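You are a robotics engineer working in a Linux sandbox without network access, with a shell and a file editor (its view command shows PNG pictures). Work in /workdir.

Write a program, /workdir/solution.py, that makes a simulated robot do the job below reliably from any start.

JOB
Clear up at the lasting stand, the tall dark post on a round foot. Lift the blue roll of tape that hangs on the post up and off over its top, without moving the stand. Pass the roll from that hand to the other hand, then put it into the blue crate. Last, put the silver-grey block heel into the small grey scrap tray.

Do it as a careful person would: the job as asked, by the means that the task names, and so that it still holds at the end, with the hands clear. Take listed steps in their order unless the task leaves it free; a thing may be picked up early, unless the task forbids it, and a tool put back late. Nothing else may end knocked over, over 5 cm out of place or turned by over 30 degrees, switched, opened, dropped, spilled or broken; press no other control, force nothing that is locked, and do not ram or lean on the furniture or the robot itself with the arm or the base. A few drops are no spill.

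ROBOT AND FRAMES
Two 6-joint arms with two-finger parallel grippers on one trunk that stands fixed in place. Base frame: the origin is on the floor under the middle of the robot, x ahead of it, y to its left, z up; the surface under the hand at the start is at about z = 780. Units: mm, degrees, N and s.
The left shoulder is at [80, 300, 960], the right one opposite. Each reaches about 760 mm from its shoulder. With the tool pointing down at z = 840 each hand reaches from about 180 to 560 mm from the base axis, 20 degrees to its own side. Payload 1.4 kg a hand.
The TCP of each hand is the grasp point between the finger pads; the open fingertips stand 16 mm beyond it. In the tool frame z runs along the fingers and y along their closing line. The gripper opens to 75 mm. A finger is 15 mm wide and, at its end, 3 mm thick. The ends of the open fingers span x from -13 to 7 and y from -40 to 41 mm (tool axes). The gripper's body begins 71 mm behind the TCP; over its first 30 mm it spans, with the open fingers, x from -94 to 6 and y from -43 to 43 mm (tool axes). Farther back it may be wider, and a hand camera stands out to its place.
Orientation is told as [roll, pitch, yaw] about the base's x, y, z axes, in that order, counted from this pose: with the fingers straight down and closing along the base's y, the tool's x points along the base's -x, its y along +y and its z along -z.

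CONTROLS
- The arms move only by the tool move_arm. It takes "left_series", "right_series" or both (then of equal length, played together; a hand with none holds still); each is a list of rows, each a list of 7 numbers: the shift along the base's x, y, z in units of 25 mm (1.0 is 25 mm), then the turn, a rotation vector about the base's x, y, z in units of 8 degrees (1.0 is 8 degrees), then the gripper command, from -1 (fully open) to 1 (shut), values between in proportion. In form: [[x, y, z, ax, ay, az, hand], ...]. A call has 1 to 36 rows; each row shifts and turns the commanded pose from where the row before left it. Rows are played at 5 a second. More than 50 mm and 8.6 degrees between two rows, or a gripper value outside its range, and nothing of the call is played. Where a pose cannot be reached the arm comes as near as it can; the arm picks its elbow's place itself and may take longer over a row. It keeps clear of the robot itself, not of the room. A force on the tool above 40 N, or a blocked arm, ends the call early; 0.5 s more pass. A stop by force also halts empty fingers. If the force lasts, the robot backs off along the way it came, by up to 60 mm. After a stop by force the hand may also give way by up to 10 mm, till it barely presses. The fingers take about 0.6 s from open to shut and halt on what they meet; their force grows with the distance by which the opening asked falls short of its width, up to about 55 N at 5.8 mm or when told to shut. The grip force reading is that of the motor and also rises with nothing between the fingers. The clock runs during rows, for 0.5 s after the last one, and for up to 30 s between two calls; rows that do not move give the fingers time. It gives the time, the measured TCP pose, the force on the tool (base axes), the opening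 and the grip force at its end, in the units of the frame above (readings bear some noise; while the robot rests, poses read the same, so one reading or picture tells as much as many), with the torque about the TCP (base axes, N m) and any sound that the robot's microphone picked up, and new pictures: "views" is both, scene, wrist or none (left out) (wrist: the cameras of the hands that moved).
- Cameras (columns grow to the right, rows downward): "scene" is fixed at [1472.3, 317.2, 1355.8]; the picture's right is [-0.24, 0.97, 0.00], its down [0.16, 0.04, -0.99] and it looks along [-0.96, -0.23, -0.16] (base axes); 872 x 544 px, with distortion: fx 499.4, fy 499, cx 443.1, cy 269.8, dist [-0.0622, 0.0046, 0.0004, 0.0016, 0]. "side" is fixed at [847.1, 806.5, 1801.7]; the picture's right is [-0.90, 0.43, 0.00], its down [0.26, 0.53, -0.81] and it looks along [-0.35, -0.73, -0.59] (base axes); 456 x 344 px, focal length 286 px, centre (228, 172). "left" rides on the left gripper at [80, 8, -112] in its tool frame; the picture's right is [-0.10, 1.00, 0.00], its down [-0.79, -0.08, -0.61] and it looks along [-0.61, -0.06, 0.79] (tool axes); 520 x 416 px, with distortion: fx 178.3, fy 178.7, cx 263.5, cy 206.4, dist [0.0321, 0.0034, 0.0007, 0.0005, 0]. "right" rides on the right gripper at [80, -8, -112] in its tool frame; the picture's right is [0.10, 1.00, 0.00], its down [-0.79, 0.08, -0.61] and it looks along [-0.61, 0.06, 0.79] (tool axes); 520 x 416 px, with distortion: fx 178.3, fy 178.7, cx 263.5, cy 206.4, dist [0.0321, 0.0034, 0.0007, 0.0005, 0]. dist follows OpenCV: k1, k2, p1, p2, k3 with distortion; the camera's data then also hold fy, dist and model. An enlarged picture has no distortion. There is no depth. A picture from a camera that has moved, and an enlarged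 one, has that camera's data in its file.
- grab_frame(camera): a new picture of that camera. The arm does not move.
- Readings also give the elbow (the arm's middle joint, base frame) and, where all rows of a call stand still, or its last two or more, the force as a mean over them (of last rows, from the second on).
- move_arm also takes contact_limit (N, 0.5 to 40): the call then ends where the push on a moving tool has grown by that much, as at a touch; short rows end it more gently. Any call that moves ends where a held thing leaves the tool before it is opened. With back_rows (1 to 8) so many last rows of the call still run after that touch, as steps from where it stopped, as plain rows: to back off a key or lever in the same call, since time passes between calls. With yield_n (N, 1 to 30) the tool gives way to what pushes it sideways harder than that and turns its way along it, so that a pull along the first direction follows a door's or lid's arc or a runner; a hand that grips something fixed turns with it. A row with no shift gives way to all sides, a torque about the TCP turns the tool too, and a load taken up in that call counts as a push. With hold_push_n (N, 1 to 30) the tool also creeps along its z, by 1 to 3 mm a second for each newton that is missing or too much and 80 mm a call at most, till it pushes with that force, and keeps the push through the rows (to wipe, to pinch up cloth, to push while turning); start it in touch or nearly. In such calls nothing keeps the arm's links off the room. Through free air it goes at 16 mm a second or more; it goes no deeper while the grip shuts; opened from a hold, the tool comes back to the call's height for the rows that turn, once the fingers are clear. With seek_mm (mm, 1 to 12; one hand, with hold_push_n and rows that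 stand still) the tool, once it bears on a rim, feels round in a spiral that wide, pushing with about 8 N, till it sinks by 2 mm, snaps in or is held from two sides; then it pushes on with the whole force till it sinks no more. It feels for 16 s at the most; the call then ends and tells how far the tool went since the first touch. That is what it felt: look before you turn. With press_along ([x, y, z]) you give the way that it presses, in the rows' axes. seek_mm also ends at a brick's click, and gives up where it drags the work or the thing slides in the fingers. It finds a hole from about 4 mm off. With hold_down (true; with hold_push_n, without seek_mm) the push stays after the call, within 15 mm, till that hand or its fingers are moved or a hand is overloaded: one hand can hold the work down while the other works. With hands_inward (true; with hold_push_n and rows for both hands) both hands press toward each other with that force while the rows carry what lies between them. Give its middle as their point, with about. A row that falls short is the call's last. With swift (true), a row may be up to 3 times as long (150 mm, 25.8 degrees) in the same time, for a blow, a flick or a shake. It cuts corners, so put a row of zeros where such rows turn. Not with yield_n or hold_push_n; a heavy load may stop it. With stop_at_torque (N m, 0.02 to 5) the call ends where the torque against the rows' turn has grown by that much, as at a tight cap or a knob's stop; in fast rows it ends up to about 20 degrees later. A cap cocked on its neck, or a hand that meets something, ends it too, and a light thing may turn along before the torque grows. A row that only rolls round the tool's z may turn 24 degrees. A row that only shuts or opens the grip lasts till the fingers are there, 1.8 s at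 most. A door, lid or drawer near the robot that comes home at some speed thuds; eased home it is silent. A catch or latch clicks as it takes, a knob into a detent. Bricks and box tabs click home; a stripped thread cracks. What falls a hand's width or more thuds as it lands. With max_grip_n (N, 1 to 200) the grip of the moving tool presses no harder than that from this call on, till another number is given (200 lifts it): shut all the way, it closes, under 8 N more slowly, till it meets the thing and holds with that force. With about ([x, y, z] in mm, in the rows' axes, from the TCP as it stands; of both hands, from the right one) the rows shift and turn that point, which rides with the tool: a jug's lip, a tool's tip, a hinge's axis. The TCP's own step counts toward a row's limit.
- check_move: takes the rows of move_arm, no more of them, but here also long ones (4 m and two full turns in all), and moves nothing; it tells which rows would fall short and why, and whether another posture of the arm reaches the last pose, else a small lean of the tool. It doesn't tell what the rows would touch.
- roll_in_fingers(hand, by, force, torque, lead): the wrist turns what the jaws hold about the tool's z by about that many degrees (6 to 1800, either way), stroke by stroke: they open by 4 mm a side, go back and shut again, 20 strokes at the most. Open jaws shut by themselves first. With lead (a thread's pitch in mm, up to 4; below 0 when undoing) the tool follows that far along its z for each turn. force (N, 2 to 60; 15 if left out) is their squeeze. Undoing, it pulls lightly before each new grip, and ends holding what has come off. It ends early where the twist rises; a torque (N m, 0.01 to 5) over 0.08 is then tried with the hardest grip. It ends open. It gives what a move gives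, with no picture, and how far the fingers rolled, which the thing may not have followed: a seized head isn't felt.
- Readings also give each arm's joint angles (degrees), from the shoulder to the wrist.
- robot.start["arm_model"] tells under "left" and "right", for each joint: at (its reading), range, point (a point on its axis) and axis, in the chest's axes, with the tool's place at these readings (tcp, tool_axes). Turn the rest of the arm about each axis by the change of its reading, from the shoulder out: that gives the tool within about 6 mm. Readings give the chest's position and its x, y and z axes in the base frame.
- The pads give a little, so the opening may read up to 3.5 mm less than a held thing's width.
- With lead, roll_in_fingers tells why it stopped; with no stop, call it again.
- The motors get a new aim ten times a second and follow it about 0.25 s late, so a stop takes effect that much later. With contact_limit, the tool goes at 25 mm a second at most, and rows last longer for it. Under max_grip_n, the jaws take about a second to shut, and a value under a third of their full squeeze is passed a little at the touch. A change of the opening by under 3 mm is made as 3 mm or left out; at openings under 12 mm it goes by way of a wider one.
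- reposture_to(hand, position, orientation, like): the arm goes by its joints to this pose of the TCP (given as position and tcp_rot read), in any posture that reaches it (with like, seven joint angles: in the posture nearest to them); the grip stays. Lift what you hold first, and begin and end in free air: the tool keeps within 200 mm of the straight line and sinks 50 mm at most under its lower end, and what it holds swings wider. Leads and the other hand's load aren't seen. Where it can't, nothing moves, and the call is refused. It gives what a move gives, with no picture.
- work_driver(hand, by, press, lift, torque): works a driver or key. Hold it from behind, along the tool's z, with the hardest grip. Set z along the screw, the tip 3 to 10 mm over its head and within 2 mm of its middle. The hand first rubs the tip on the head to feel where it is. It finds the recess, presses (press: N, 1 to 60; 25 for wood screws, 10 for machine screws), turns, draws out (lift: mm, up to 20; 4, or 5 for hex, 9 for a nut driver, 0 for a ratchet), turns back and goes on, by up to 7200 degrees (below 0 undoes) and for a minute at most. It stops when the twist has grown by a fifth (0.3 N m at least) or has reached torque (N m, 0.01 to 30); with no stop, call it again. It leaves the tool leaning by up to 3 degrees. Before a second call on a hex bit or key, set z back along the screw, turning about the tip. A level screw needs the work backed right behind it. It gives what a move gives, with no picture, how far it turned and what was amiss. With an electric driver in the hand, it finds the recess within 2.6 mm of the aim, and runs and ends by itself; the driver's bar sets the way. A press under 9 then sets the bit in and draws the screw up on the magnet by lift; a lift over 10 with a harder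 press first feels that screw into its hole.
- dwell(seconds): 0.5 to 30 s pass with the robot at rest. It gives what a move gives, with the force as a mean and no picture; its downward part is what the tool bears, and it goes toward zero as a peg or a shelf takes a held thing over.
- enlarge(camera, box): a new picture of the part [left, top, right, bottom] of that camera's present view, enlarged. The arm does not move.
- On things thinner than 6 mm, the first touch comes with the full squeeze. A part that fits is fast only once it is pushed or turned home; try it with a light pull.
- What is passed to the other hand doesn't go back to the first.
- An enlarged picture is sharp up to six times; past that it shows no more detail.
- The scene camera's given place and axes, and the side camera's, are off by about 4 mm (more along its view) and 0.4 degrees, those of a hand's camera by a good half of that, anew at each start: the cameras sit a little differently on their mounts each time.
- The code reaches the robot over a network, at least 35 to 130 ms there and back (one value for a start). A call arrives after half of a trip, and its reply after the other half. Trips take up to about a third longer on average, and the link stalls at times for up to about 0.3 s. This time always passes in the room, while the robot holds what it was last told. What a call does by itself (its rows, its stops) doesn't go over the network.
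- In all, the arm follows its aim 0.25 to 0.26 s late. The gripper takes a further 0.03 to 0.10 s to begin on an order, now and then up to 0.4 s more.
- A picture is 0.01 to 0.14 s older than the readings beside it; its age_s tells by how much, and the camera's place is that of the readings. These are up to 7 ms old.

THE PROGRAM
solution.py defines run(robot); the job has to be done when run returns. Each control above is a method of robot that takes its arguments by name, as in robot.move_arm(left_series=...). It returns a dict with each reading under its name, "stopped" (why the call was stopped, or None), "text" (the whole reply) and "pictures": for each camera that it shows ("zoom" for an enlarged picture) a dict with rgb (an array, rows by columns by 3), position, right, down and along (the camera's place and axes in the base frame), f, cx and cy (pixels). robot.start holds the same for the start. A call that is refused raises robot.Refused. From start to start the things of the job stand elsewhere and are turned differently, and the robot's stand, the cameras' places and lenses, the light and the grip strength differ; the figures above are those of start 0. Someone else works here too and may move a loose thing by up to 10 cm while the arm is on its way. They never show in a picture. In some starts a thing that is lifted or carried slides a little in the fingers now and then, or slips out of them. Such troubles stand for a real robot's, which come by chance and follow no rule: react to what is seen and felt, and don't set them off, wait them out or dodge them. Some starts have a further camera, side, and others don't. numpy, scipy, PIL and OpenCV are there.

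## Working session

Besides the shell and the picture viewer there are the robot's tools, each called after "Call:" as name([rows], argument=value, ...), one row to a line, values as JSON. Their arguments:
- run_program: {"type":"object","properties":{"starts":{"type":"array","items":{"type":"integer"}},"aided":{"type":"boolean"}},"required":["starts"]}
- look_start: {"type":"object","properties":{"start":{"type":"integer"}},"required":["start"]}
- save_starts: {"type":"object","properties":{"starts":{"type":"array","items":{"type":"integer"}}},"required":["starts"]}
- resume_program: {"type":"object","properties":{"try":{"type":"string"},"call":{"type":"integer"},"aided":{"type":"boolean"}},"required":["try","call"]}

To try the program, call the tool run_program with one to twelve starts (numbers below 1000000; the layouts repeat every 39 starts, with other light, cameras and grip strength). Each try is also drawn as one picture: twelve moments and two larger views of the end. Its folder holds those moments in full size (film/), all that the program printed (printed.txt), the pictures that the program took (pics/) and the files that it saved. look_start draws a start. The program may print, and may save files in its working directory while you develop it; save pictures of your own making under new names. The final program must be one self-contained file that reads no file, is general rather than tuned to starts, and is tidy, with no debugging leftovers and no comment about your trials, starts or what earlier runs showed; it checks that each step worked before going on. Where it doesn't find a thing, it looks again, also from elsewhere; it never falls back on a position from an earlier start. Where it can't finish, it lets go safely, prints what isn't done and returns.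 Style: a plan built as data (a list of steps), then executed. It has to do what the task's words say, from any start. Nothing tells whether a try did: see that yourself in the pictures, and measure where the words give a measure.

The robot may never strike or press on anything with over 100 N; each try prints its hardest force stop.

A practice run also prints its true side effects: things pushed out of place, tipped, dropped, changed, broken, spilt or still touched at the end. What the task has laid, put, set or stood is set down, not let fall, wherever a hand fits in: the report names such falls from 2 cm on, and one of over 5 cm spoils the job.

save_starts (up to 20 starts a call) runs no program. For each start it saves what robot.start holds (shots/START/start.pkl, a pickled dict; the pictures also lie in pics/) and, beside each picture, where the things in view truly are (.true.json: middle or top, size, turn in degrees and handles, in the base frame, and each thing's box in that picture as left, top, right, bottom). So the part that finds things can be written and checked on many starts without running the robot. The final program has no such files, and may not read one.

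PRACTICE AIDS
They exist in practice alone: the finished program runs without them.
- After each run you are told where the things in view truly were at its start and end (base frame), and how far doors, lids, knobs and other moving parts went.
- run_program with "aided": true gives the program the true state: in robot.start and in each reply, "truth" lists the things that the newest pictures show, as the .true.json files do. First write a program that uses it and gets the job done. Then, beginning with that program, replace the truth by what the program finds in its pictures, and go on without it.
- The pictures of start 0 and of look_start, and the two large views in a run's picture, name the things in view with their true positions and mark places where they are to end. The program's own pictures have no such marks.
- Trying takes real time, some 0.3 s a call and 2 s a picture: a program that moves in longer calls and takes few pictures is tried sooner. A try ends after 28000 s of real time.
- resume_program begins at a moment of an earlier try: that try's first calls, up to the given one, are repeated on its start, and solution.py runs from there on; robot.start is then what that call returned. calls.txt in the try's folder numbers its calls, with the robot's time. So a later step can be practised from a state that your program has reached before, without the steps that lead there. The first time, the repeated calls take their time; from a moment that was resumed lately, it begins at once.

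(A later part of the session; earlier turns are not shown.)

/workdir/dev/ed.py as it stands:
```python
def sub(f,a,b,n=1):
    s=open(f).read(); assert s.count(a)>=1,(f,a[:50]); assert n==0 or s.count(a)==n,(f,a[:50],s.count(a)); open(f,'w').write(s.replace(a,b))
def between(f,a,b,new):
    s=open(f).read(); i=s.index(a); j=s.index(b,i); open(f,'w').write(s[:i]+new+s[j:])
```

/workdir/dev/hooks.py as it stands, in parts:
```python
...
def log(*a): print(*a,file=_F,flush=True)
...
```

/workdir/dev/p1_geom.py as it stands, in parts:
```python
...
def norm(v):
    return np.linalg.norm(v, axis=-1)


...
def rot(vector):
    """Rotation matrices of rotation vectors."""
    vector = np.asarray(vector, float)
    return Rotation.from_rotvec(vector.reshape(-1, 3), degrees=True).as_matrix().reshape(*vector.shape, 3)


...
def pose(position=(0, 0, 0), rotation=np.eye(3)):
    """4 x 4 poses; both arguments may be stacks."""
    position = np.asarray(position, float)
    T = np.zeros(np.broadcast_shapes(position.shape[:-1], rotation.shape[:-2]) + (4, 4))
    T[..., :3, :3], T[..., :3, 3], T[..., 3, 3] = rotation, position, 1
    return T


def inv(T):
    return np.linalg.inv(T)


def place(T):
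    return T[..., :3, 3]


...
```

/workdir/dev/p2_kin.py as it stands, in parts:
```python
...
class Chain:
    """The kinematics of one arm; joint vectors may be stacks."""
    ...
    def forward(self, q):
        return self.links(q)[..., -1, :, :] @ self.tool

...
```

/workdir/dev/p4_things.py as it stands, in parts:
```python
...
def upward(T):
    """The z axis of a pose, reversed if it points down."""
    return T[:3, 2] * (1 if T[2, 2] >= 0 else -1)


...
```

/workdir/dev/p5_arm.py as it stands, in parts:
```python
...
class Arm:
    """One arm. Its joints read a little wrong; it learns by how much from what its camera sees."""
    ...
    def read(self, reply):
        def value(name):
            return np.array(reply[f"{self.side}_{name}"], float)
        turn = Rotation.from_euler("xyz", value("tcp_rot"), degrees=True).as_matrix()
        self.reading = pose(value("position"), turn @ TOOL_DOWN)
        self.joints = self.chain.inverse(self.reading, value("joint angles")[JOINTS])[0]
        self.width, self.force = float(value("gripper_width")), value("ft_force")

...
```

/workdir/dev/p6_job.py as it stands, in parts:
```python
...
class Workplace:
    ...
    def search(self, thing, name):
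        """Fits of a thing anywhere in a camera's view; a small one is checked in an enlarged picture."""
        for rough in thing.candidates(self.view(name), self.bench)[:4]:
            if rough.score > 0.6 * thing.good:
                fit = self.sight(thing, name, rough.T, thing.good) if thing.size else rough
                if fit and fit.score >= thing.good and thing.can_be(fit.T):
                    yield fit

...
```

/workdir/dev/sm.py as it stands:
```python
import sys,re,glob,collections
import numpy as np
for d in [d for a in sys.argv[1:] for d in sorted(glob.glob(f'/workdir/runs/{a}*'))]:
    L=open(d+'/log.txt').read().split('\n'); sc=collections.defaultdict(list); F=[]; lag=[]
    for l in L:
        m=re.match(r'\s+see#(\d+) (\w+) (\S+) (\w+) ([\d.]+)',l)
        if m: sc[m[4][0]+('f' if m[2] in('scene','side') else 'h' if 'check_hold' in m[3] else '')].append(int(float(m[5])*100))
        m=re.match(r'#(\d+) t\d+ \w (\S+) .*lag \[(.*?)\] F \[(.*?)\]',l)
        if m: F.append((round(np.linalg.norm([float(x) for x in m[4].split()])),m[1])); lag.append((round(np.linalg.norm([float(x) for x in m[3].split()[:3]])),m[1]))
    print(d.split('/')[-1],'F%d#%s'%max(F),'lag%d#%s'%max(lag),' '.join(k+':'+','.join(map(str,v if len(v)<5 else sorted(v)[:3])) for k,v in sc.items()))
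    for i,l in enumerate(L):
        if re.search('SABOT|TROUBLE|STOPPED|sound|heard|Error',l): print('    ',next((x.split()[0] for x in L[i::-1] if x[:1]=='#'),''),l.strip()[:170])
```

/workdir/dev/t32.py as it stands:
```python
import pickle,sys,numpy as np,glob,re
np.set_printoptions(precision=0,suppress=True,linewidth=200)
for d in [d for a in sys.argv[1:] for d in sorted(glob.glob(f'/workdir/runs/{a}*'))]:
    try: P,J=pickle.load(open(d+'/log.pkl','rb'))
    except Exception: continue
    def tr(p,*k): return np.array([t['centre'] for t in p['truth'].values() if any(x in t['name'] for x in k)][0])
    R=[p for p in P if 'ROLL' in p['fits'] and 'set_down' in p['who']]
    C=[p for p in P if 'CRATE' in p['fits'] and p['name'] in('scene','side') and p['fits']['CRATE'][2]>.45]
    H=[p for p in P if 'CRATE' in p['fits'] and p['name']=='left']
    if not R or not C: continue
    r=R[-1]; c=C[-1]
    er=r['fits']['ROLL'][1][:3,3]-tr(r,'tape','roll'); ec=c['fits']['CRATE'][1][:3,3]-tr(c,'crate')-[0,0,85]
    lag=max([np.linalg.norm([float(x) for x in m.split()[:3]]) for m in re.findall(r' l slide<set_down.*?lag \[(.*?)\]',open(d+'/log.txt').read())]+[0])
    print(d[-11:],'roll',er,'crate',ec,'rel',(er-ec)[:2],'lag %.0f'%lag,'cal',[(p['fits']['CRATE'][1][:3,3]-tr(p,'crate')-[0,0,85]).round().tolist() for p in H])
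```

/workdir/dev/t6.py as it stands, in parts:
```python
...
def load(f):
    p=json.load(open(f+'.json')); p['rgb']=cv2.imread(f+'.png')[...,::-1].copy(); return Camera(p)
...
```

```bash
cd /workdir/dev; python3 t32.py 016; python3 sm.py 016; grep -h -A1 "calibrate_by_load" ../runs/016*/log.txt | grep -v "^--" | cut -c1-150; grep -B12 -A3 "TROUBLE" ../runs/016_start15/log.txt | cut -c1-170
```

```text
016_start15 roll [23. -6.  9.] crate [11.  6.  0.] rel [ 12. -12.] lag 4 cal [[-14.0, 2.0, -54.0], [10.0, 7.0, 10.0]]
016_start21 roll [-17.   8.  -1.] crate [-1.  2.  4.] rel [-16.   6.] lag 5 cal [[15.0, -8.0, 44.0], [-10.0, -5.0, -10.0]]
016_start29 roll [28. -1.  6.] crate [-10.  13. -11.] rel [ 38. -14.] lag 5 cal [[-9.0, -1.0, -61.0], [9.0, 22.0, 13.0]]
016_start32 roll [-6. 10.  0.] crate [6. 4. 2.] rel [-12.   5.] lag 5 cal [[3.0, 0.0, 9.0], [-1.0, -3.0, -4.0]]
016_start15 F7#58 lag16#140 Cf:78,81,87 Rf:70,79,84 Pf:56 C:63,67,79 R:81,81,85 Rh:77,85,86 Ph:67,64,65 Tf:71,81 T:82,73,74 Hf:85,74 H:49,78,79 Hh:82,82,83
     #55 TROUBLE the left arm can't reach
     #114 TROUBLE the heel isn't where it was
     #122 TROUBLE the right hand has no room
016_start21 F7#78 lag16#130 Cf:76,78,85 Rf:86,86,67 Pf:60 C:83,64,84 R:76,78,87 Rh:79,81,83 Ph:64,64,61 Tf:75,71 T:80,64,69 Hf:85,79 H:79,79,80 Hh:75,75,80
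016_start29 F9#58 lag14#84 Cf:74,75,82 Rf:78,77,90 Pf:49 C:69,72,84 R:78,79,80 Rh:83,83,84 Ph:65,66,61 Tf:71,87 T:75,70,71 Hf:92,74 H:79,79,80 Hh:82,83,82
016_start32 F11#1 lag13#88 Cf:75,77,85 Rf:81,84,84 Pf:49 C:77,62,85 R:78,82,89 Rh:85,86,86 Ph:67,64,64 Tf:69,80 T:76,63,66 Hf:84,74 H:78,79,79 Hh:81,81,82
  see#84 left check_hold<calibrate_by_load<carry_out ROLL 0.85 [542.6  59.8 986.5] n [0.06, 0.08, 1.0] d [-5.6  0.9 -0.  -0.   0.1  0.2]
  offset left [ 0.5 -0.6 -1.2 -4.1  0.  -1.7]
  see#85 scene sight<calibrate_by_load<carry_out ROLL 0.84 [535.2  55.8 969.1] n [0.06, 0.07, 1.0] d [ -7.4  -4.  -17.4   0.1  -0.8  -7.2]
  see#86 left check_hold<set_down<put_into ROLL 0.86 [542.5  55.8 980.3] n [0.07, 0.07, 1.0] d [-0.1  0.1 -0.   0.   0.   0.3]
  see#72 left check_hold<calibrate_by_load<carry_out ROLL 0.83 [494.2  31.2 987.9] n [0.03, 0.01, 1.0] d [-0.1  0.2 -0.8 -0.1 -0.1  1.3]
  offset left [-0.4  0.4  0.6  3.8  1.1  1.3]
  see#73 scene sight<calibrate_by_load<carry_out ROLL 0.67 [514.   30.9 995.7] n [0.04, 0.03, 1.0] d [19.9 -0.3  7.8 -0.5  1.1  5. ]
  see#74 left check_hold<set_down<put_into ROLL 0.81 [497.6  33.8 989.7] n [0.02, 0.02, 1.0] d [-0.1  0.  -0.   0.   0.   0.2]
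  see#68 left check_hold<calibrate_by_load<carry_out ROLL 0.84 [ 535.1   28.3 1010.9] n [0.06, 0.11, 0.99] d [ 0.  -0.  -0.5 -0.2 -0.3  0.2]
  offset left [ 0.5 -0.8 -1.2 -4.4  0.9 -1.1]
  see#69 scene sight<calibrate_by_load<carry_out ROLL 0.90 [503.3  22.3 992.8] n [0.06, 0.1, 0.99] d [-31.8  -6.  -18.1   0.3   0.3   0.6]
  see#70 left check_hold<set_down<put_into ROLL 0.83 [ 531.4   21.6 1006.1] n [0.06, 0.1, 0.99] d [ 0.   0.  -0.1 -0.  -0.  -0.1]
  see#73 left check_hold<calibrate_by_load<carry_out ROLL 0.86 [482.   40.8 994.7] n [-0.01, 0.0, 1.0] d [-1.   0.6 -1.3 -0.1 -0.2 -0.5]
  offset left [-0.1  0.5 -0.1  0.9  1.4 -1.7]
  see#74 scene sight<calibrate_by_load<carry_out ROLL 0.84 [502.   38.5 994.9] n [-0.01, 0.0, 1.0] d [20.  -2.3  0.3  0.1  0.  -0.2]
  see#75 left check_hold<set_down<put_into ROLL 0.85 [486.5  42.  993. ] n [-0.01, 0.0, 1.0] d [ 0.   0.  -0.2  0.   0.  -0.5]
#45 t86 r slide<slide_on_post<unthread 3 [ 514.5 -215.  1311.8] lag [-2.6 -2.3  7.9  0.2 -1.2  0.1] F [2.4 1.5 1.3] w 24.5
#46 t88 r slide<slide_on_post<unthread 5 [ 512.3 -217.1 1339.2] lag [-2.2 -2.1  7.7  0.  -1.3  0.3] F [2.5 1.8 1.4] w 24.5
  see#47 right check_hold<lift_off<carry_out ROLL 0.95 [ 559.7 -240.1 1350.5] n [-0.22, 0.11, 0.97] d [ 0.3 -0.3 -0.5 -0.4  1.1  1.4]
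#48 t99 r travel<travel<offer_and_take 29 [481.4   9.7 984. ] lag [-1.   0.5  6.1  0.8 -1.  -0. ] F [ 1.4  1.  -0.7] w 24.5
  see#49 right check_hold<offer_and_take<hand_over ROLL 0.92 [530.4  31.4 979. ] n [0.07, -0.01, 1.0] d [-0.3  0.5  0.1  0.3 -0.1  1.7]
#50 t101 l set_opening<grasp<offer_and_take 0 [ 320.2  300.6 1015.4] lag [-0.7 -0.7  0.2 -0.2  0.1 -0.2] F [-1.5  0.1 -1.3] w 45.0
#51 t106 l travel<travel<grasp 20 [ 514.1  110.5 1046. ] lag [ 2.2 -3.3 -0.7 -0.2 -0.1 -0.8] F [-2.5  0.2 -1.8] w 45.0
  see#52 left sight<spot<grasp ROLL 0.89 [550.7  29.6 992.8] n [0.08, -0.01, 1.0] d [20.3 -1.7 13.7  0.6  0.7 11.4]
#53 t109 l slide<grasp<offer_and_take 4 [ 532.9   94.  1050.3] lag [ 0.7 -1.7 -1.9  0.3  0.3  0.2] F [-6.   2.8 -2.7] w 45.0
#54 t110 l slide<grasp<offer_and_take 2 [ 539.2   90.4 1035.3] lag [ 2.9 -2.5 -0.9  0.  -0.1  0.4] F [-4.   2.2 -1.9] w 45.0
#55 t112 l slide<grasp<offer_and_take 2 [ 549.2   85.8 1026.9] lag [ 2.7 -3.  -1.  -0.1 -0.3  0.3] F [-3.6  1.8 -1.7] w 45.0
  see#56 left sight<spot<grasp ROLL 0.88 [551.8  29.7 993.5] n [0.09, -0.01, 1.0] d [  1.    0.    0.8  -1.    0.2 -11.8]
TROUBLE the left arm can't reach
#57 t114 l set_opening<grasp<offer_and_take 0 [ 549.3   85.7 1027. ] lag [ 2.6 -2.9 -1.  -0.1 -0.3  0.3] F [-2.8  1.9 -1.8] w 45.0
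#58 t115 l slide<grasp<offer_and_take 1 [ 549.3   85.  1026.6] lag [ 2.5 -2.2 -0.6 -0.1 -0.3  0.3] F [-5.5  2.2 -3.2] w 45.0
#59 t117 l slide<grasp<offer_and_take 5 [ 519.3  106.4 1042.7] lag [-2.7  1.8  3.  -0.1  0.2 -0.3] F [ 1.7 -1.9  0.5] w 45.0
--
#107 t210 r travel<travel<look_at 20 [442.  -49.2 976.5] lag [0.1 4.2 1.7 0.5 0.  0.3] F [-2.6 -1.7 -0.5] w 54.5
  offset right [ 0.2  0.7  0.1 -0.4 -1.   1.8]
  see#108 right sight<spot<find TRAY 0.82 [501.1  74.6 812. ] n [-0.01, 0.02, 1.0] d [-10.4   7.1  -8.   -1.   -0.3   1.8]
  see#109 scene search<spot<find HEEL 0.85 [ 555.4 -133.3  813.2] n [-0.0, -0.02, 1.0] d [-0.2 -1.2  1.2  0.9 -0.  -1. ]
  see#110 scene sight<search<spot HEEL 0.74 [ 556.2 -135.   815.2] n [0.0, 0.01, 1.0] d [ 0.8 -1.7  2.  -0.4  0.  -0.2]
#111 t215 r travel<travel<look_at 12 [ 455.5 -161.5  967.7] lag [-0.8 -1.4  4.3  0.1 -0.4 -0.1] F [1.4 0.7 0.1] w 54.5
  see#112 right sight<spot<find HEEL 0.84 [ 544.8 -132.6  814.3] n [0.01, 0.01, 1.0] d [-11.4   2.4  -0.9  -0.8   0.4   0.1]
#113 t218 r set_opening<grasp<pick_up 0 [ 455.5 -161.8  967.8] lag [-0.8 -1.1  4.2  0.  -0.4 -0.1] F [3.  1.  0.3] w 74.7
#114 t222 r travel<travel<grasp 12 [ 487.5 -112.2  874.8] lag [ 1.9  1.3  0.  -0.  -0.5 -0.3] F [-3.4 -3.7  1.1] w 74.7
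  see#115 right sight<spot<grasp HEEL 0.49 [ 581.3 -155.8  815.2] n [-0.0, -0.01, 1.0] d [ 36.5 -23.2   0.9   0.6   0.6 -86.2]
  see#116 right search<spot<grasp HEEL 0.88 [ 590.8 -158.6  814. ] n [-0.0, 0.02, 1.0] d [-8.9  1.5  2.  -0.9 -0.3 -3.1]
  see#117 right sight<search<spot HEEL 0.84 [ 591.  -158.9  813.7] n [0.0, 0.02, 1.0] d [ 0.2 -0.3 -0.3 -1.   0.3  0.7]
TROUBLE the heel isn't where it was
#118 t224 r set_opening<grasp<pick_up 0 [ 487.6 -112.1  874.8] lag [ 1.8  1.2  0.  -0.  -0.5 -0.3] F [-3.1 -3.1  0.2] w 74.7
#119 t226 r slide<grasp<pick_up 1 [ 487.6 -112.   874.9] lag [ 1.7  1.  -0.1  0.  -0.4 -0.3] F [-2.2 -3.8 -0.3] w 74.7
#120 t227 l regroup<carry_out<run 0 [ 322.1  300.5 1016.4] lag [-2.7 -0.6 -0.7  0.1  0.4 -0.5] F [1.4 1.2 0.6] w 39.5
#121 t228 r regroup<carry_out<run 0 [ 487.7 -111.9  874.9] lag [ 1.6  0.9 -0.1 -0.  -0.4 -0.3] F [-3.  -3.2  0.3] w 74.7
#122 t231 r travel<travel<look_at 10 [ 489.8 -142.6  953.9] lag [ 0.1 -0.5  7.1  0.6 -0.5 -0. ] F [-2.   0.  -1.7] w 74.7
  see#123 right sight<spot<find HEEL 0.81 [ 592.6 -163.4  814.4] n [0.01, 0.02, 1.0] d [ 1.5 -4.5  0.7 -0.9  0.8  1.3]
TROUBLE the right hand has no room
#124 t233 l regroup<carry_out<run 0 [ 321.9  300.5 1016.3] lag [-2.5 -0.6 -0.6  0.1  0.3 -0.5] F [ 2.  -0.2  0.6] w 39.5
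#125 t234 r regroup<carry_out<run 0 [ 489.8 -142.6  954.2] lag [ 0.1 -0.5  6.8  0.6 -0.5 -0. ] F [ 0.2  0.2 -2.5] w 74.7
#126 t237 r travel<travel<look_at 5 [ 482.  -141.8  958.3] lag [-1.9 -0.7  4.8 -0.1 -0.6 -0.2] F [4.  0.8 0.8] w 74.7
```

```bash
cd /workdir/dev; cat > cal0.py <<'E'
import pickle,sys,numpy as np,glob,re
src=''.join(open('/workdir/dev/'+f).read() for f in 'p1_geom.py p2_kin.py p3_vis.py p4_things.py p5_arm.py p6_job.py'.split()); exec(src)
np.set_printoptions(precision=1,suppress=True,linewidth=200)
D={}
key={'ROLL':'masking','CRATE':'crate','TRAY':'scrap tray','HEEL':'block heel'}
for d in [d for a in '011 012 013 014 015 016'.split() for d in sorted(glob.glob(f'/workdir/runs/{a}*'))]:
    try: P,J=pickle.load(open(d+'/log.pkl','rb'))
    except Exception: continue
    s=int(d.split('start')[1]); st=pickle.load(open(f'/workdir/shots/{s}/start.pkl','rb'))
    ns=[int(m) for m in re.findall(r'^#(\d+) ',open(d+'/log.txt').read(),re.M)]
    if len(ns)!=len(J): print('len',d); continue
    for side in('left','right'):
        arm=Arm(None,side) if False else None
        class R: start=st
        arm=Arm(R,side); out=[]
        for p in P:
            if p['name']!=side: continue
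            js=[j for n,j in zip(ns,J) if n<p['n'] and j[0]==side]
            if not js: continue
            q=js[-1][2]
            for k,(T0,T,sc) in p['fits'].items():
                if k not in key or sc<.62: continue
                t=[t for t in p['truth'].values() if key[k] in t['name']]
                if not t: continue
                t=t[0]; c=np.array(t['centre'],float)
                if k=='CRATE': c=c+[0,0,85]
                if k=='TRAY': c=c+[0,0,20]
                if k=='HEEL' and d[-11:-8] in('011','012','/01') : continue
                n=Z if k!='ROLL' else None
                if k=='ROLL' and abs(c[2]-1235)<1.5 and 'check_hold' not in p['who'] and p['n']<30: n=np.array([0,-np.sin(np.radians(41)),np.cos(np.radians(41))])
                if k=='HEEL' and (t['tilt']>3 or 'check_hold' in p['who']): n=None
                cam=inv(p['T'])@T
                # enlarged pictures have own axes: recover through eye + reading is impossible, so keep view pose too
                out.append(dict(n=p['n'],k=k,who=p['who'],q=q,viewT=p['T'],T=T,c=c,nrm=n,sc=sc,t=t))
        D[d.split('/')[-1],side]=(arm.chain,arm.mount,out,[ (i,l) for i,l in enumerate(open(d+'/log.txt'))])
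print(len(D)); 
k=('016_start29','left')
for o in D[k][2]:
    print(o['n'],o['k'],o['who'][:25],place(o['T']),o['c'],o['t'].get('tilt'), (inv(o['viewT'])@D[k][0].forward(o['q'])@D[k][1])[:3,:3].round(2).tolist())
E
OMP_NUM_THREADS=1 python3 cal0.py; grep -n "class Camera" -A45 p1_geom.py
```

```text
68
11 CRATE sight<spot<calibrate [580.6 248.7 889. ] [590. 250. 950.] 0 [[1.0, 0.0, 0.0], [-0.0, 1.0, -0.0], [-0.0, 0.0, 1.0]]
14 CRATE sight<spot<calibrate [599.1 271.9 962.7] [590. 250. 950.] 0 [[1.0, -0.06, 0.0], [0.06, 1.0, -0.07], [0.0, 0.07, 1.0]]
52 ROLL sight<spot<grasp [ 533.3   23.2 1013.6] [507.  17. 998.] 7 [[0.99, 0.1, -0.01], [-0.1, 0.99, -0.08], [0.0, 0.08, 1.0]]
56 ROLL sight<spot<grasp [ 534.2   25.6 1012.1] [507.  17. 998.] 7 [[1.0, 0.04, -0.0], [-0.04, 0.99, -0.11], [-0.0, 0.11, 0.99]]
61 ROLL sight<grasp<offer_and_tak [ 536.2   27.1 1012.9] [507.  17. 998.] 7 [[1.0, 0.04, -0.0], [-0.04, 0.99, -0.11], [-0.0, 0.11, 0.99]]
68 ROLL check_hold<calibrate_by_l [ 535.1   28.3 1010.9] [506.  19. 996.] 7 [[1.0, 0.04, -0.0], [-0.04, 0.99, -0.11], [-0.0, 0.11, 0.99]]
70 ROLL check_hold<set_down<put_i [ 531.4   21.6 1006.1] [506.  19. 996.] 7 [[1.0, 0.05, 0.01], [-0.05, 0.99, -0.11], [-0.01, 0.11, 0.99]]
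72 ROLL check_hold<set_down<put_i [610.2 261.2 857.1] [582. 262. 851.] 0 [[1.0, -0.05, 0.02], [0.05, 0.99, -0.09], [-0.02, 0.09, 1.0]]
87 ROLL sight<spot<put_into [613.1 262.9 803. ] [586. 262. 796.] 0 [[1.0, -0.05, 0.02], [0.05, 0.99, -0.09], [-0.02, 0.09, 1.0]]
121:class Camera:
122-    """A picture with its camera; pixel (0, 0) is the middle of the first pixel."""
123-
124-    def __init__(self, picture):
125-        self.rgb = picture["rgb"]
126-        self.height, self.width = self.rgb.shape[:2]
127-        turn = np.column_stack([picture["right"], picture["down"], picture["along"]])
128-        self.T = pose(picture["position"], Rotation.from_matrix(turn).as_matrix())
129-        self.f = float(picture["f"])
130-        self.K = np.array([[self.f, 0, picture["cx"] - 0.5],
131-                           [0, picture.get("fy", self.f), picture["cy"] - 0.5], [0, 0, 1]])
132-        self.dist = np.array(picture.get("dist", np.zeros(5)), float)
133-
134-    @property
135-    def eye(self):
136-        return place(self.T)
137-
138-    def project(self, points):
139-        p = (np.asarray(points, float) - self.eye) @ self.T[:3, :3]
140-        x, y = np.moveaxis(p[..., :2] / np.maximum(p[..., 2:], 1e-3), -1, 0)
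141-        k1, k2, p1, p2, k3 = self.dist
142-        r = np.minimum(x * x + y * y, 5.0)
143-        scale = 1 + r * (k1 + r * (k2 + r * k3))
144-        u = x * scale + 2 * p1 * x * y + p2 * (r + 2 * x * x)
145-        v = y * scale + 2 * p2 * x * y + p1 * (r + 2 * y * y)
146-        return np.stack([u, v], -1) * np.diag(self.K)[:2] + self.K[:2, 2]
147-
148-    def rays(self, pixels):
149-        flat = cv2.undistortPoints(np.asarray(pixels, float).reshape(-1, 1, 2), self.K, self.dist)[:, 0]
150-        return unit(np.column_stack([flat, np.ones(len(flat))]) @ self.T[:3, :3].T)
151-
152-    def on_level(self, pixels, z):
153-        """Where the rays of these pixels meet the level z; far away if they don't."""
154-        rays = self.rays(pixels)
155-        return self.eye + rays * ((z - self.eye[2]) / np.minimum(rays[:, 2], -1e-3))[:, None]
156-
157-    def shows(self, pixels, border=3):
158-        return ((pixels >= border) & (pixels < [self.width - border, self.height - border])).all(-1)
159-
160-
```

```bash
cd /workdir/dev; python3 - <<'E'
from ed import *
s=open('cal0.py').read()
s=s.replace("""    for side in('left','right'):
""","""    offs=[]; cur={'left':np.zeros(6),'right':np.zeros(6)}
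    for l in open(d+'/log.txt'):
        if l.startswith('  offset'): cur=dict(cur); cur[l.split()[1]]=np.array([float(x) for x in re.search(r'\\[(.*)\\]',l)[1].split()])
        if l.startswith('#'): offs.append(cur)
    for side in('left','right'):
""")
s=s.replace("q=js[-1][2]","q=js[-1][2]; off=[o for n,o in zip(ns,offs) if n<p['n']][-1][side]; tool=arm.chain.forward(q+off)\n            if norm(place(tool@arm.mount)-place(p['T']))>3: continue")
s=s.replace("q=q,viewT","q=q,rel=inv(tool)@T,viewT")
s=s[:s.index("print(len(D))")]+"""
pickle.dump({k:v[2] for k,v in D.items()},open('cal.pkl','wb'))
for k in [('016_start29','left'),('016_start21','left'),('016_start15','left'),('016_start15','right')]:
    print(k)
    for o in D[k][2]:
        tool=D[k][0].forward(o['q']); T=tool@o['rel']; print(o['n'],o['k'],o['who'][:18],o['q'].round(),'dist %.0f'%norm(place(o['rel'])),'rawerr',place(T)-o['c'],'in tool',(place(T)-o['c'])@tool[:3,:3], '' if o['nrm'] is None else np.degrees(np.cross(o['nrm'],upward(T)))@tool[:3,:3])
"""
open('cal0.py','w').write(s)
E
OMP_NUM_THREADS=1 python3 cal0.py
```

```text
('016_start29', 'left')
11 CRATE sight<spot<calibra [  7. -38. 112.  48.  90. -14.] dist 356 rawerr [ -9.4  -1.3 -61. ] in tool [ 54.  -15.7  25.4] [ 2.5  6.  -1.6]
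14 CRATE sight<spot<calibra [ 35.  -6.  97.  54. 132.  49.] dist 276 rawerr [ -1.7  20.9 -35.7] in tool [22.4 21.9 27.1] [-3.2  4.4  3.7]
52 ROLL sight<spot<grasp [ 16.  23.  71.  54.  57. -25.] dist 98 rawerr [  0.7   6.5 -13.5] in tool [12.   6.9  5.7] 
56 ROLL sight<spot<grasp [23. 29. 64. 51. 81.  4.] dist 65 rawerr [  3.5  10.6 -14.6] in tool [ 8.4 13.3  9.5] 
61 ROLL sight<grasp<offer_ [22. 36. 60. 49. 80.  2.] dist 47 rawerr [  8.2  11.6 -11.2] in tool [ 3.3 15.6  8.4] 
68 ROLL check_hold<calibra [22. 36. 60. 49. 80.  1.] dist 47 rawerr [  7.9  10.8 -11. ] in tool [ 3.4 14.8  8.4] 
72 ROLL check_hold<set_dow [  6.  40.  84.  32. 118.  41.] dist 47 rawerr [  3.4   3.7 -16.9] in tool [ 5.9 -0.6 16.6] 
87 ROLL sight<spot<put_int [  6.  39.  85.  30. 118.  41.] dist 82 rawerr [ -3.5   4.7 -16.3] in tool [ 9.7  5.2 13.4] 
('016_start21', 'left')
11 CRATE sight<spot<calibra [  6. -36. 112.  48.  89. -14.] dist 313 rawerr [14.6 -7.7 44.2] in tool [-45.5   4.9 -11.4] [-1.7 -5.2  0.6]
14 CRATE sight<spot<calibra [ 35. -11.  94.  51. 132.  46.] dist 266 rawerr [  5.3 -20.1  22.6] in tool [-13.8 -24.6 -12.2] [ 2.  -1.1 -2.8]
53 ROLL sight<spot<grasp [26. 10. 84. 35. 87. -1.] dist 95 rawerr [ -1.3 -10.1  22.7] in tool [-19.7 -10.1 -11.4] 
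57 ROLL sight<spot<grasp [ 21.  19.  80.  32.  71. -16.] dist 65 rawerr [-2.  -6.5 18.5] in tool [-16.6  -5.8  -8.9] 
64 ROLL sight<grasp<offer_ [ 23.  24.  79.  26.  74. -13.] dist 46 rawerr [-3.4 -6.6 16.6] in tool [-14.5  -7.1  -8.4] 
72 ROLL check_hold<calibra [ 23.  24.  79.  27.  74. -13.] dist 46 rawerr [-2.9 -6.  16.9] in tool [-14.5  -6.4  -8.8] 
76 ROLL check_hold<set_dow [ -2.  39.  87.   4.  79. -10.] dist 48 rawerr [-1.1  2.6 16. ] in tool [-11.5   2.6 -11.2] 
93 ROLL sight<spot<put_int [ -1.  43.  77.  14.  80. -11.] dist 84 rawerr [ 5.8  1.1 17.2] in tool [-16.2   2.8  -7.7] 
('016_start15', 'left')
11 CRATE sight<spot<calibra [ -4. -24. 107.  41.  90. -14.] dist 333 rawerr [-14.1   2.1 -54. ] in tool [51.9 -9.8 17.9] [ 2.8  6.2 -1.8]
14 CRATE sight<spot<calibra [ 18.   4.  87.  50. 128.  43.] dist 262 rawerr [-11.5  13.3 -32.6] in tool [25.5 19.9 18. ] [-2.5  4.1  2.6]
52 ROLL sight<spot<grasp [ 19.  23.  72.  50.  75. -12.] dist 104 rawerr [ -5.1  13.7 -18.6] in tool [20.6  9.4  6.7] 
56 ROLL sight<spot<grasp [22. 33. 62. 49. 85. -1.] dist 65 rawerr [ -1.8  13.4 -14.9] in tool [14.5 12.   7. ] 
67 ROLL sight<spot<grasp [16. 19. 80. 47. 77. -6.] dist 104 rawerr [ -5.4  11.6 -18.7] in tool [18.6  9.9  8.3] 
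71 ROLL sight<spot<grasp [19. 29. 69. 47. 83.  2.] dist 65 rawerr [ -2.4  11.1 -14.3] in tool [12.5 11.   7.3] 
76 ROLL sight<grasp<offer_ [20. 43. 49. 59. 85.  4.] dist 45 rawerr [ 1.  11.2 -8.3] in tool [ 5.5 11.8  5. ] 
84 ROLL check_hold<calibra [20. 43. 49. 60. 85.  4.] dist 46 rawerr [ 1.1 11.  -7.5] in tool [ 5.1 11.5  4.5] 
88 ROLL check_hold<set_dow [ -4.  54.  57.  49. 114.  40.] dist 47 rawerr [ 0.4 -3.4 -9.9] in tool [ 7.1 -3.1  7.2] 
102 ROLL sight<spot<put_int [ -5.  54.  56.  47. 113.  38.] dist 82 rawerr [-4.7 -2.1 -9.8] in tool [9.1 1.8 5.9] 
('016_start15', 'right')
18 CRATE sight<spot<calibra [45. -2. 91. 27. 87. 39.] dist 460 rawerr [ 16.4 -10.7  12.4] in tool [-22.   -6.6  -2.8] [ 0.1 -0.7 -1. ]
20 ROLL sight<spot<calibra [ 23. -25.  86.  38. 118.  29.] dist 198 rawerr [ 2.3 -9.1  1.7] in tool [-5.7 -7.1  3. ] [  7.8 -26.7  -5.4]
22 ROLL sight<spot<calibra [ -7. -23.  95.  29.  56. -71.] dist 156 rawerr [ 5.7 -3.9  5.7] in tool [ 2.8 -8.2  2.2] [ 21.9  12.9 -15.3]
25 ROLL sight<spot<grasp [ 41.   4. 121. -74. 152. -88.] dist 130 rawerr [-4.4 -3.  -5.8] in tool [ 6.6  1.  -4.2] [26.6 -0.3 -4.5]
29 ROLL sight<spot<grasp [ 36.   6. 109. -50. 153. -75.] dist 90 rawerr [-4.1 -3.6 -3.3] in tool [ 5.8 -0.9 -2.4] [27.1 -0.2 -2.1]
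34 ROLL sight<grasp<take_h [ 31.  10. 100. -43. 151. -72.] dist 54 rawerr [-4.9 -3.1 -1.6] in tool [ 4.8 -2.4 -2.8] 
35 ROLL check_hold<centre_ [ 31.  10. 100. -43. 151. -72.] dist 54 rawerr [-4.8 -2.1 -1.6] in tool [ 4.  -1.9 -3.3] 
39 ROLL check_hold<centre_ [ 31.   7.  94. -20. 149. -81.] dist 54 rawerr [-5.4 -3.4  0.2] in tool [ 5.2 -2.  -3.1] 
42 ROLL check_hold<centre_ [ 31.   7.  83.   4. 148. -89.] dist 54 rawerr [-4.9 -3.7  3.3] in tool [ 5.7 -3.  -2.7] 
47 ROLL check_hold<lift_of [  30.    9.   81.  -24.  146. -111.] dist 54 rawerr [-4.2 -4.  -0.9] in tool [ 5.5  0.5 -2. ] 
49 ROLL check_hold<offer_a [ 48.  26. 125. -56. 117. -87.] dist 54 rawerr [-1.6  2.   6.7] in tool [-2.5 -6.6 -1.3] 
64 ROLL check_hold<offer_a [ 47.  28. 125. -57. 107. -92.] dist 54 rawerr [ 0.5 -0.1  7.8] in tool [ 0.8 -7.8 -0.3] 
108 TRAY sight<spot<find [ 24.  12. 102.  22.  70.  13.] dist 215 rawerr [ 6.4  1.9 -3.2] in tool [-3.2 -2.5  6.2] [ 1.7 -0.6 -1.9]
112 HEEL sight<spot<find [ 18.   3. 112.  21.  93.  17.] dist 180 rawerr [ 4.5 -6.5  3.2] in tool [-5.9 -6.2 -0.3] [ 1.9 -0.3 -1.9]
116 HEEL search<spot<grasp [ 33.  27. 103.  18. 128.  41.] dist 128 rawerr [0.6 4.1 6.4] in tool [-4.3  3.9 -5. ] [ 1.6 -1.5 -1.7]
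117 HEEL sight<search<spot [ 33.  27. 103.  18. 128.  41.] dist 129 rawerr [0.8 3.8 6.1] in tool [-4.3  3.6 -4.6] [ 1.7 -1.  -1.9]
123 HEEL sight<spot<find [ 25.  13. 103.  25. 118.  52.] dist 174 rawerr [ 1.5 -3.8  5.1] in tool [-6.2 -1.  -1.8] [ 1.6 -1.  -1.9]
127 HEEL sight<spot<find [ 26.  11. 106.  24. 119.  54.] dist 182 rawerr [ 0.6 -1.4  5.2] in tool [-4.6  0.7 -2.8] [ 1.6 -1.1 -2.1]
130 HEEL sight<spot<grasp [ 30.  45.  71.  44. 135.  62.] dist 87 rawerr [0.3 4.2 5.4] in tool [-2.4  3.3 -5.5] [ 1.3 -1.  -1.5]
134 HEEL sight<spot<grasp [ 26.  48.  73.  34. 133.  54.] dist 42 rawerr [0.9 1.8 4.2] in tool [-2.9  1.8 -3.1] [ 1.6 -1.2 -1.7]
139 HEEL sight<grasp<pick_u [ 23.  52.  72.  27. 132.  49.] dist 9 rawerr [1.4 0.4 3. ] in tool [-2.8  1.1 -1.3] [ 1.7 -1.  -1.9]
141 HEEL check_hold<pick_up [ 23.  50.  69.  35. 132.  49.] dist 9 rawerr [1.8 0.4 4. ] in tool [-3.8  1.1 -1.9] 
142 HEEL check_hold<set_dow [ 23.  50.  69.  35. 132.  49.] dist 9 rawerr [1.7 0.4 4.1] in tool [-3.8  1.1 -1.9] 
144 HEEL check_hold<set_dow [ 48.  49.  67.  32. 128.  44.] dist 9 rawerr [1.1 5.5 6.7] in tool [-5.2  5.6 -4.2] 
145 TRAY sight<spot<check_p [ 48.  49.  67.  32. 128.  44.] dist 53 rawerr [-1.5  4.7  6.2] in tool [-3.2  4.4 -5.7] [ 1.2 -0.5 -1.3]
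160 HEEL sight<spot<put_int [ 49.  48.  67.  32. 129.  44.] dist 67 rawerr [0.7 3.8 7.5] in tool [-5.8  3.9 -4.7] [ 0.5 -0.8 -0.6]
161 TRAY sight<spot<check_p [ 49.  48.  67.  32. 129.  44.] dist 60 rawerr [-0.6  4.2  6.9] in tool [-4.5  4.1 -5.3] [ 1.2 -0.5 -1.4]
```

```bash
cd /workdir/dev; sed -i 's/n=np.array(\[0,-np.sin(np.radians(41)),np.cos(np.radians(41))\])/n=-np.sin(np.radians(41))*heading(50.)+np.cos(np.radians(41))*Z/' cal0.py; sed -i 's/^for k in \[(.016_start29.*/for k in []:/' cal0.py; OMP_NUM_THREADS=1 python3 cal0.py; cat > cal1.py <<'E'
import pickle,sys,numpy as np,glob,re
src=''.join(open('/workdir/dev/'+f).read() for f in 'p1_geom.py p2_kin.py p3_vis.py p4_things.py p5_arm.py p6_job.py'.split()); exec(src)
np.set_printoptions(precision=1,suppress=True,linewidth=200)
D=pickle.load(open('cal.pkl','rb')); seen={}
for (r,side),o in D.items():
    s=int(r.split('start')[1])
    seen.setdefault((s,side),[]).extend(o)
def res(ch,obs,x,pivot=0):
    q=np.array([o['q'] for o in obs]); rel=np.array([o['rel'] for o in obs]); c=np.array([o['c'] for o in obs])
    T=ch.forward(q+x[:6])@pose([0,0,-pivot])@pose(x[6:9],rot(x[9:12]))@pose([0,0,pivot])@rel
    e=place(T)-c
    a=np.array([np.degrees(np.cross(o['nrm'],upward(t))) if o['nrm'] is not None else np.zeros(3) for o,t in zip(obs,T)])
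    return e,a,norm(place(rel))
if __name__=='__main__':
  for name,pr in dict(joints=[3]*6+[1e-3]*6,tool=[1e-3]*6+[20]*3+[5]*3,both=[1.5]*6+[10]*3+[3]*3).items():
    X=[];E=[];A=[]
    for (s,side),obs in seen.items():
        if len(obs)<6: continue
        ch=Chain(pickle.load(open(f'/workdir/shots/{s}/start.pkl','rb')),side)
        def f(x):
            e,a,d=res(ch,obs,x); return np.concatenate([(e/(1.5+d[:,None]/100)).ravel(),(a/.7).ravel(),x/pr])
        x=least_squares(f,np.zeros(12),loss='soft_l1',f_scale=2).x; e,a,d=res(ch,obs,x)
        X.append(x); E.append(np.median(norm(e))); A.append(np.median(norm(a)[norm(a)>0]))
        if name=='both' and (s in(29,21,15)): print(s,side,x)
    X=np.array(X); print(name,'pos %.1f max %.1f ang %.2f'%(np.mean(E),np.max(E),np.mean(A)),'mean',X.mean(0),'sd',X.std(0))
    if name!='joints': print(np.round(np.corrcoef(X.T)[6:,6:]*10))
E
OMP_NUM_THREADS=1 python3 cal1.py
```

```text
joints pos 4.3 max 15.2 ang 0.97 mean [ 0.3  0.2 -0.2  0.7  0.9  0.2  0.  -0.  -0.  -0.  -0.   0. ] sd [0.8 2.3 2.4 2.8 1.4 2.7 0.  0.  0.  0.  0.  0. ]
tool pos 6.4 max 25.0 ang 1.73 mean [-0.   0.   0.   0.   0.  -0.   2.3  0.6 -0.3 -0.3  0.3  0.3] sd [0.  0.  0.  0.  0.  0.  4.5 7.3 8.  1.3 2.5 3.3]
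[[10.  0.  1.  2.  3.  0.]
 [ 0. 10.  9. -2.  8. -1.]
 [ 1.  9. 10. -3.  8. -1.]
 [ 2. -2. -3. 10. -1.  1.]
 [ 3.  8.  8. -1. 10. -3.]
 [ 0. -1. -1.  1. -3. 10.]]
15 left [ 1.9 -1.3 -0.6 -0.2  0.  -0.3  0.5  7.7  4.8 -1.1 -4.4  0.8]
15 right [-0.5  0.5 -0.4  0.9 -1.4  0.5 -0.4 -2.3 -1.3 -0.9 -0.5  2.1]
21 left [-0.9  1.4 -1.1  3.4  1.   0.1 -3.2 -1.6  7.   1.3  1.2 -0.4]
21 right [ 0.2  1.9 -1.9  2.6  1.8 -0.1  0.2  0.5 -2.1 -0.9  0.5 -0.4]
29 left [ 2.5 -2.1  1.4 -3.1  2.1 -0.2  5.5  5.4 -4.7  0.  -2.4  0.3]
29 right [-0.3  2.9 -2.6  2.9  0.5 -0.6  1.9 -0.  -4.2 -1.2  0.5 -2.5]
both pos 3.5 max 14.8 ang 0.85 mean [ 0.4  0.4 -0.3  0.6  0.9 -0.  -0.2  0.5 -1.  -0.2 -0.1  0.5] sd [0.8 1.6 1.4 2.1 1.4 0.5 3.9 3.6 4.6 0.8 0.9 2.3]
[[10. -2. -6. -2. -5.  0.]
 [-2. 10.  4.  5. -1.  1.]
 [-6.  4. 10.  4.  2. -1.]
 [-2.  5.  4. 10.  3.  1.]
 [-5. -1.  2.  3. 10. -0.]
 [ 0.  1. -1.  1. -0. 10.]]
```

```bash
cd /workdir/dev; cat > cal2.py <<'E'
exec(open('cal1.py').read().replace("__name__=='__main__'","0"))
pr=[4]*6+[2,2,2,.5,.5,.5]; X=[]; RAW=[]
for (s,side),obs in sorted(seen.items()):
    if len(obs)<6: continue
    ch=Chain(pickle.load(open(f'/workdir/shots/{s}/start.pkl','rb')),side)
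    def f(x):
        e,a,d=res(ch,obs,x); return np.concatenate([(e/(1.5+d[:,None]/100)).ravel(),(a/.7).ravel(),x/pr])
    x=least_squares(f,np.zeros(12),loss='soft_l1',f_scale=2).x; e,a,d=res(ch,obs,x); e0,a0,_=res(ch,obs,0*x)
    near=d<70; X.append(x); RAW.append(np.median(e0[near],0))
    print(s,side[0],x[:6],'raw near',np.median(e0[near],0),'ang %.1f'%np.median(norm(a0)[norm(a0)>0]),'res %.1f %.1f'%(np.median(norm(e)),np.median(norm(a)[norm(a)>0])))
X=np.array(X); print(X.std(0),np.array(RAW).std(0)); print(np.round(np.corrcoef(X.T)[:6,:6]*10))
E
OMP_NUM_THREADS=1 python3 cal2.py
```

```text
2 l [ 1.2  0.2 -1.3 -0.7  2.7  1. ] raw near [ 0.   7.8 -5.9] ang 3.5 res 2.6 1.0
2 r [-0.9  4.  -3.3  5.7 -0.8 -1.6] raw near [-21.6  -4.5  23.1] ang 5.3 res 8.4 1.0
3 r [ 0.3  1.  -1.3  2.9  0.2 -0.5] raw near [-3.8 -5.1  4.5] ang 3.4 res 0.8 0.9
4 l [-0.4  0.1  0.3  0.1 -0.9 -1.9] raw near [ 1.1 -5.8  2.7] ang 1.2 res 1.7 0.6
4 r [ 0.4  0.2 -0.1  0.7  1.8  2. ] raw near [6.  1.1 3.8] ang 1.9 res 2.5 0.9
5 l [ 1.6 -2.1  2.5 -3.   2.   0.2] raw near [  5.8   8.8 -10. ] ang 4.2 res 4.8 1.3
5 r [ 0.2 -3.3  2.9 -3.5 -0.3  4.6] raw near [ 22.1   0.1 -15.1] ang 5.5 res 5.3 0.6
6 l [ 0.2  1.  -0.5  1.4  1.5 -1.1] raw near [-4.3 -2.1  7.5] ang 3.8 res 2.3 0.8
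6 r [ 0.2  2.8 -1.9  3.   0.  -1.2] raw near [-12.   -4.2  17.5] ang 4.3 res 6.6 1.4
7 l [ 0.1  0.3 -0.4  0.1 -0.  -2.5] raw near [-1.  -1.4  0.9] ang 2.2 res 1.3 0.6
7 r [ 1.1 -0.3 -0.3 -0.2  0.9 -6.7] raw near [ 6.7 -4.7 -7.6] ang 5.5 res 2.7 0.8
8 l [ 1.1  0.   1.   0.1  2.7 -5.7] raw near [ 3.  -7.  10.8] ang 6.9 res 2.9 0.7
8 r [-0.1  1.4 -1.3  2.2  1.2  2.5] raw near [-5.   0.5  7. ] ang 2.5 res 2.3 1.1
9 l [ 0.2 -0.2  0.5 -0.7  0.2 -0.9] raw near [ 1.1 -0.3 -1.2] ang 1.4 res 1.9 0.7
9 r [-0.8 -0.   0.2  0.5 -1.9  4.4] raw near [-3.5  4.   2.2] ang 4.5 res 3.1 1.1
11 l [ 0.9  2.5 -2.3  2.3  2.8 -4.9] raw near [-2.6 -4.5 17.3] ang 6.6 res 5.7 0.8
11 r [ 0.3  0.1 -0.1  0.7  0.9  1.5] raw near [ 3.5 -1.9  2.1] ang 1.0 res 1.8 1.0
12 r [ 0.3  1.7 -1.4  2.4  1.5 -1.9] raw near [-4.  -3.3 10.8] ang 4.3 res 2.3 0.9
13 l [ 1.   1.6 -2.   2.8  3.5 -0. ] raw near [-3.  -1.2 10.4] ang 3.8 res 3.7 0.5
13 r [ 1.6 -1.   0.5 -0.3  3.2 -1.9] raw near [16.7  0.5 -6.3] ang 2.7 res 3.1 0.8
15 l [ 1.8 -1.6  1.1 -2.4  0.6 -1.6] raw near [ 0.7 12.1 -9. ] ang 6.2 res 3.7 2.0
15 r [-0.5  0.5 -0.4  0.9 -1.5  2.4] raw near [-1.6  0.4  4.1] ang 2.7 res 3.2 0.9
16 l [-1.   0.8 -0.7  1.7 -2.   0.4] raw near [ 0.7 -3.   4.5] ang 2.0 res 2.2 0.5
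16 r [ 1.4 -3.7  3.4 -5.2  0.9  2.8] raw near [ 24.2   3.4 -23. ] ang 6.2 res 5.1 0.8
17 r [ 0.8 -1.6  1.3 -1.3  1.7  2.9] raw near [14.8  2.5 -5. ] ang 2.6 res 4.0 1.0
18 r [ 1.  -2.4  1.8 -1.8  2.1  4. ] raw near [11.9  1.8 -8.2] ang 2.4 res 6.0 0.8
19 l [ 0.9  0.4 -1.5  0.7  0.9 -1.4] raw near [ 3.   1.8 -2.7] ang 2.2 res 5.9 1.1
19 r [ 0.7  3.6 -2.7  3.6  3.5 -0.1] raw near [-13.4   2.2  19. ] ang 4.5 res 3.4 0.8
20 l [ 1.   0.2 -0.3  0.   1.1 -3.5] raw near [2.2 0.3 2.9] ang 3.6 res 1.3 0.7
20 r [-0.4  2.3 -1.9  2.5  0.7  1.2] raw near [-2.6  0.8 11.2] ang 3.0 res 3.6 0.7
21 l [-0.7  2.7 -3.   4.7  0.7  1.2] raw near [-1.4 -6.6 15.9] ang 4.5 res 6.2 0.9
21 r [ 0.2  1.9 -2.   2.7  1.8 -0.4] raw near [-0.7  1.   9.6] ang 3.0 res 3.9 0.7
22 l [-0.3  1.7 -1.8  2.6  1.4  2.6] raw near [-5.2 -3.4 10.5] ang 2.1 res 3.0 0.7
22 r [-1.8  5.4 -5.   6.3 -1.8 -0.2] raw near [ 0.3  6.2 11.3] ang 6.4 res 8.1 1.1
23 l [-0.4  0.7 -0.8  1.2 -0.8 -0. ] raw near [-0.9 -1.8  4.6] ang 0.8 res 2.2 0.5
23 r [ 0.4  0.4 -0.3  0.2  0.8  1.6] raw near [-0.3 -1.3  2. ] ang 1.2 res 2.3 0.7
26 l [-0.5  0.1  0.2 -0.6 -0.6  2. ] raw near [-3.5 -1.  -0.9] ang 2.3 res 1.3 0.9
26 r [ 0.5  1.2 -1.8  4.3  1.3 -1. ] raw near [-9.2 -0.6 12.4] ang 4.3 res 14.5 1.3
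27 l [ 0.2  0.3 -0.4  0.4  1.1  1.8] raw near [-2.6  0.6  0.1] ang 1.2 res 1.1 0.3
27 r [ 1.4 -2.1  1.7 -2.   2.4 -1.8] raw near [ 1.  -1.6 -2.8] ang 3.7 res 4.4 1.0
28 l [-0.7  0.4 -0.5  2.7 -1.4  8. ] raw near [-0.7 -1.5  7.3] ang 7.4 res 3.0 0.6
28 r [ 0.3  2.6 -3.1  4.   1.8  3.2] raw near [-11.8   1.5  17.9] ang 3.7 res 4.8 1.3
29 l [ 2.4 -3.8  4.6 -5.8  2.4 -0.8] raw near [  7.7  11.2 -16.4] ang 6.6 res 4.1 1.2
29 r [-0.3  2.9 -2.7  3.   0.5 -2.8] raw near [-3.5  1.4 10.1] ang 4.2 res 4.3 0.5
30 l [ 0.3  1.  -0.7  1.   1.2 -2.5] raw near [-2.7 -3.   9.1] ang 3.6 res 1.6 0.4
30 r [ 1.2 -2.6  2.6 -3.2  1.6  3.6] raw near [ 2.1 -3.8 -8.7] ang 4.9 res 3.1 0.4
31 l [-0.6 -1.6  1.9 -1.6 -2.1 -1.1] raw near [ 6.3 -3.3 -7.3] ang 1.7 res 2.1 0.8
31 r [ 0.7  0.6 -0.8  0.7  2.2  0. ] raw near [ 3.  -1.   0.6] ang 1.5 res 2.5 0.7
32 l [ 0.7  1.6 -1.5  1.1  1.3 -2.3] raw near [-3.7  2.2  8.5] ang 3.5 res 1.5 0.4
32 r [ 1.8 -0.4  0.5 -1.2  3.5 -1.7] raw near [ 1.8 -1.7 -2.6] ang 3.3 res 2.3 0.7
[0.8 1.9 1.9 2.5 1.5 2.7 2.2 2.1 2.7 0.4 0.6 0.1] [8.  4.1 9.7]
[[ 10.  -6.   6.  -6.   8.  -3.]
 [ -6.  10. -10.  10.  -1.  -2.]
 [  6. -10.  10. -10.   1.   2.]
 [ -6.  10. -10.  10.  -2.  -1.]
 [  8.  -1.   1.  -2.  10.  -2.]
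 [ -3.  -2.   2.  -1.  -2.  10.]]
```

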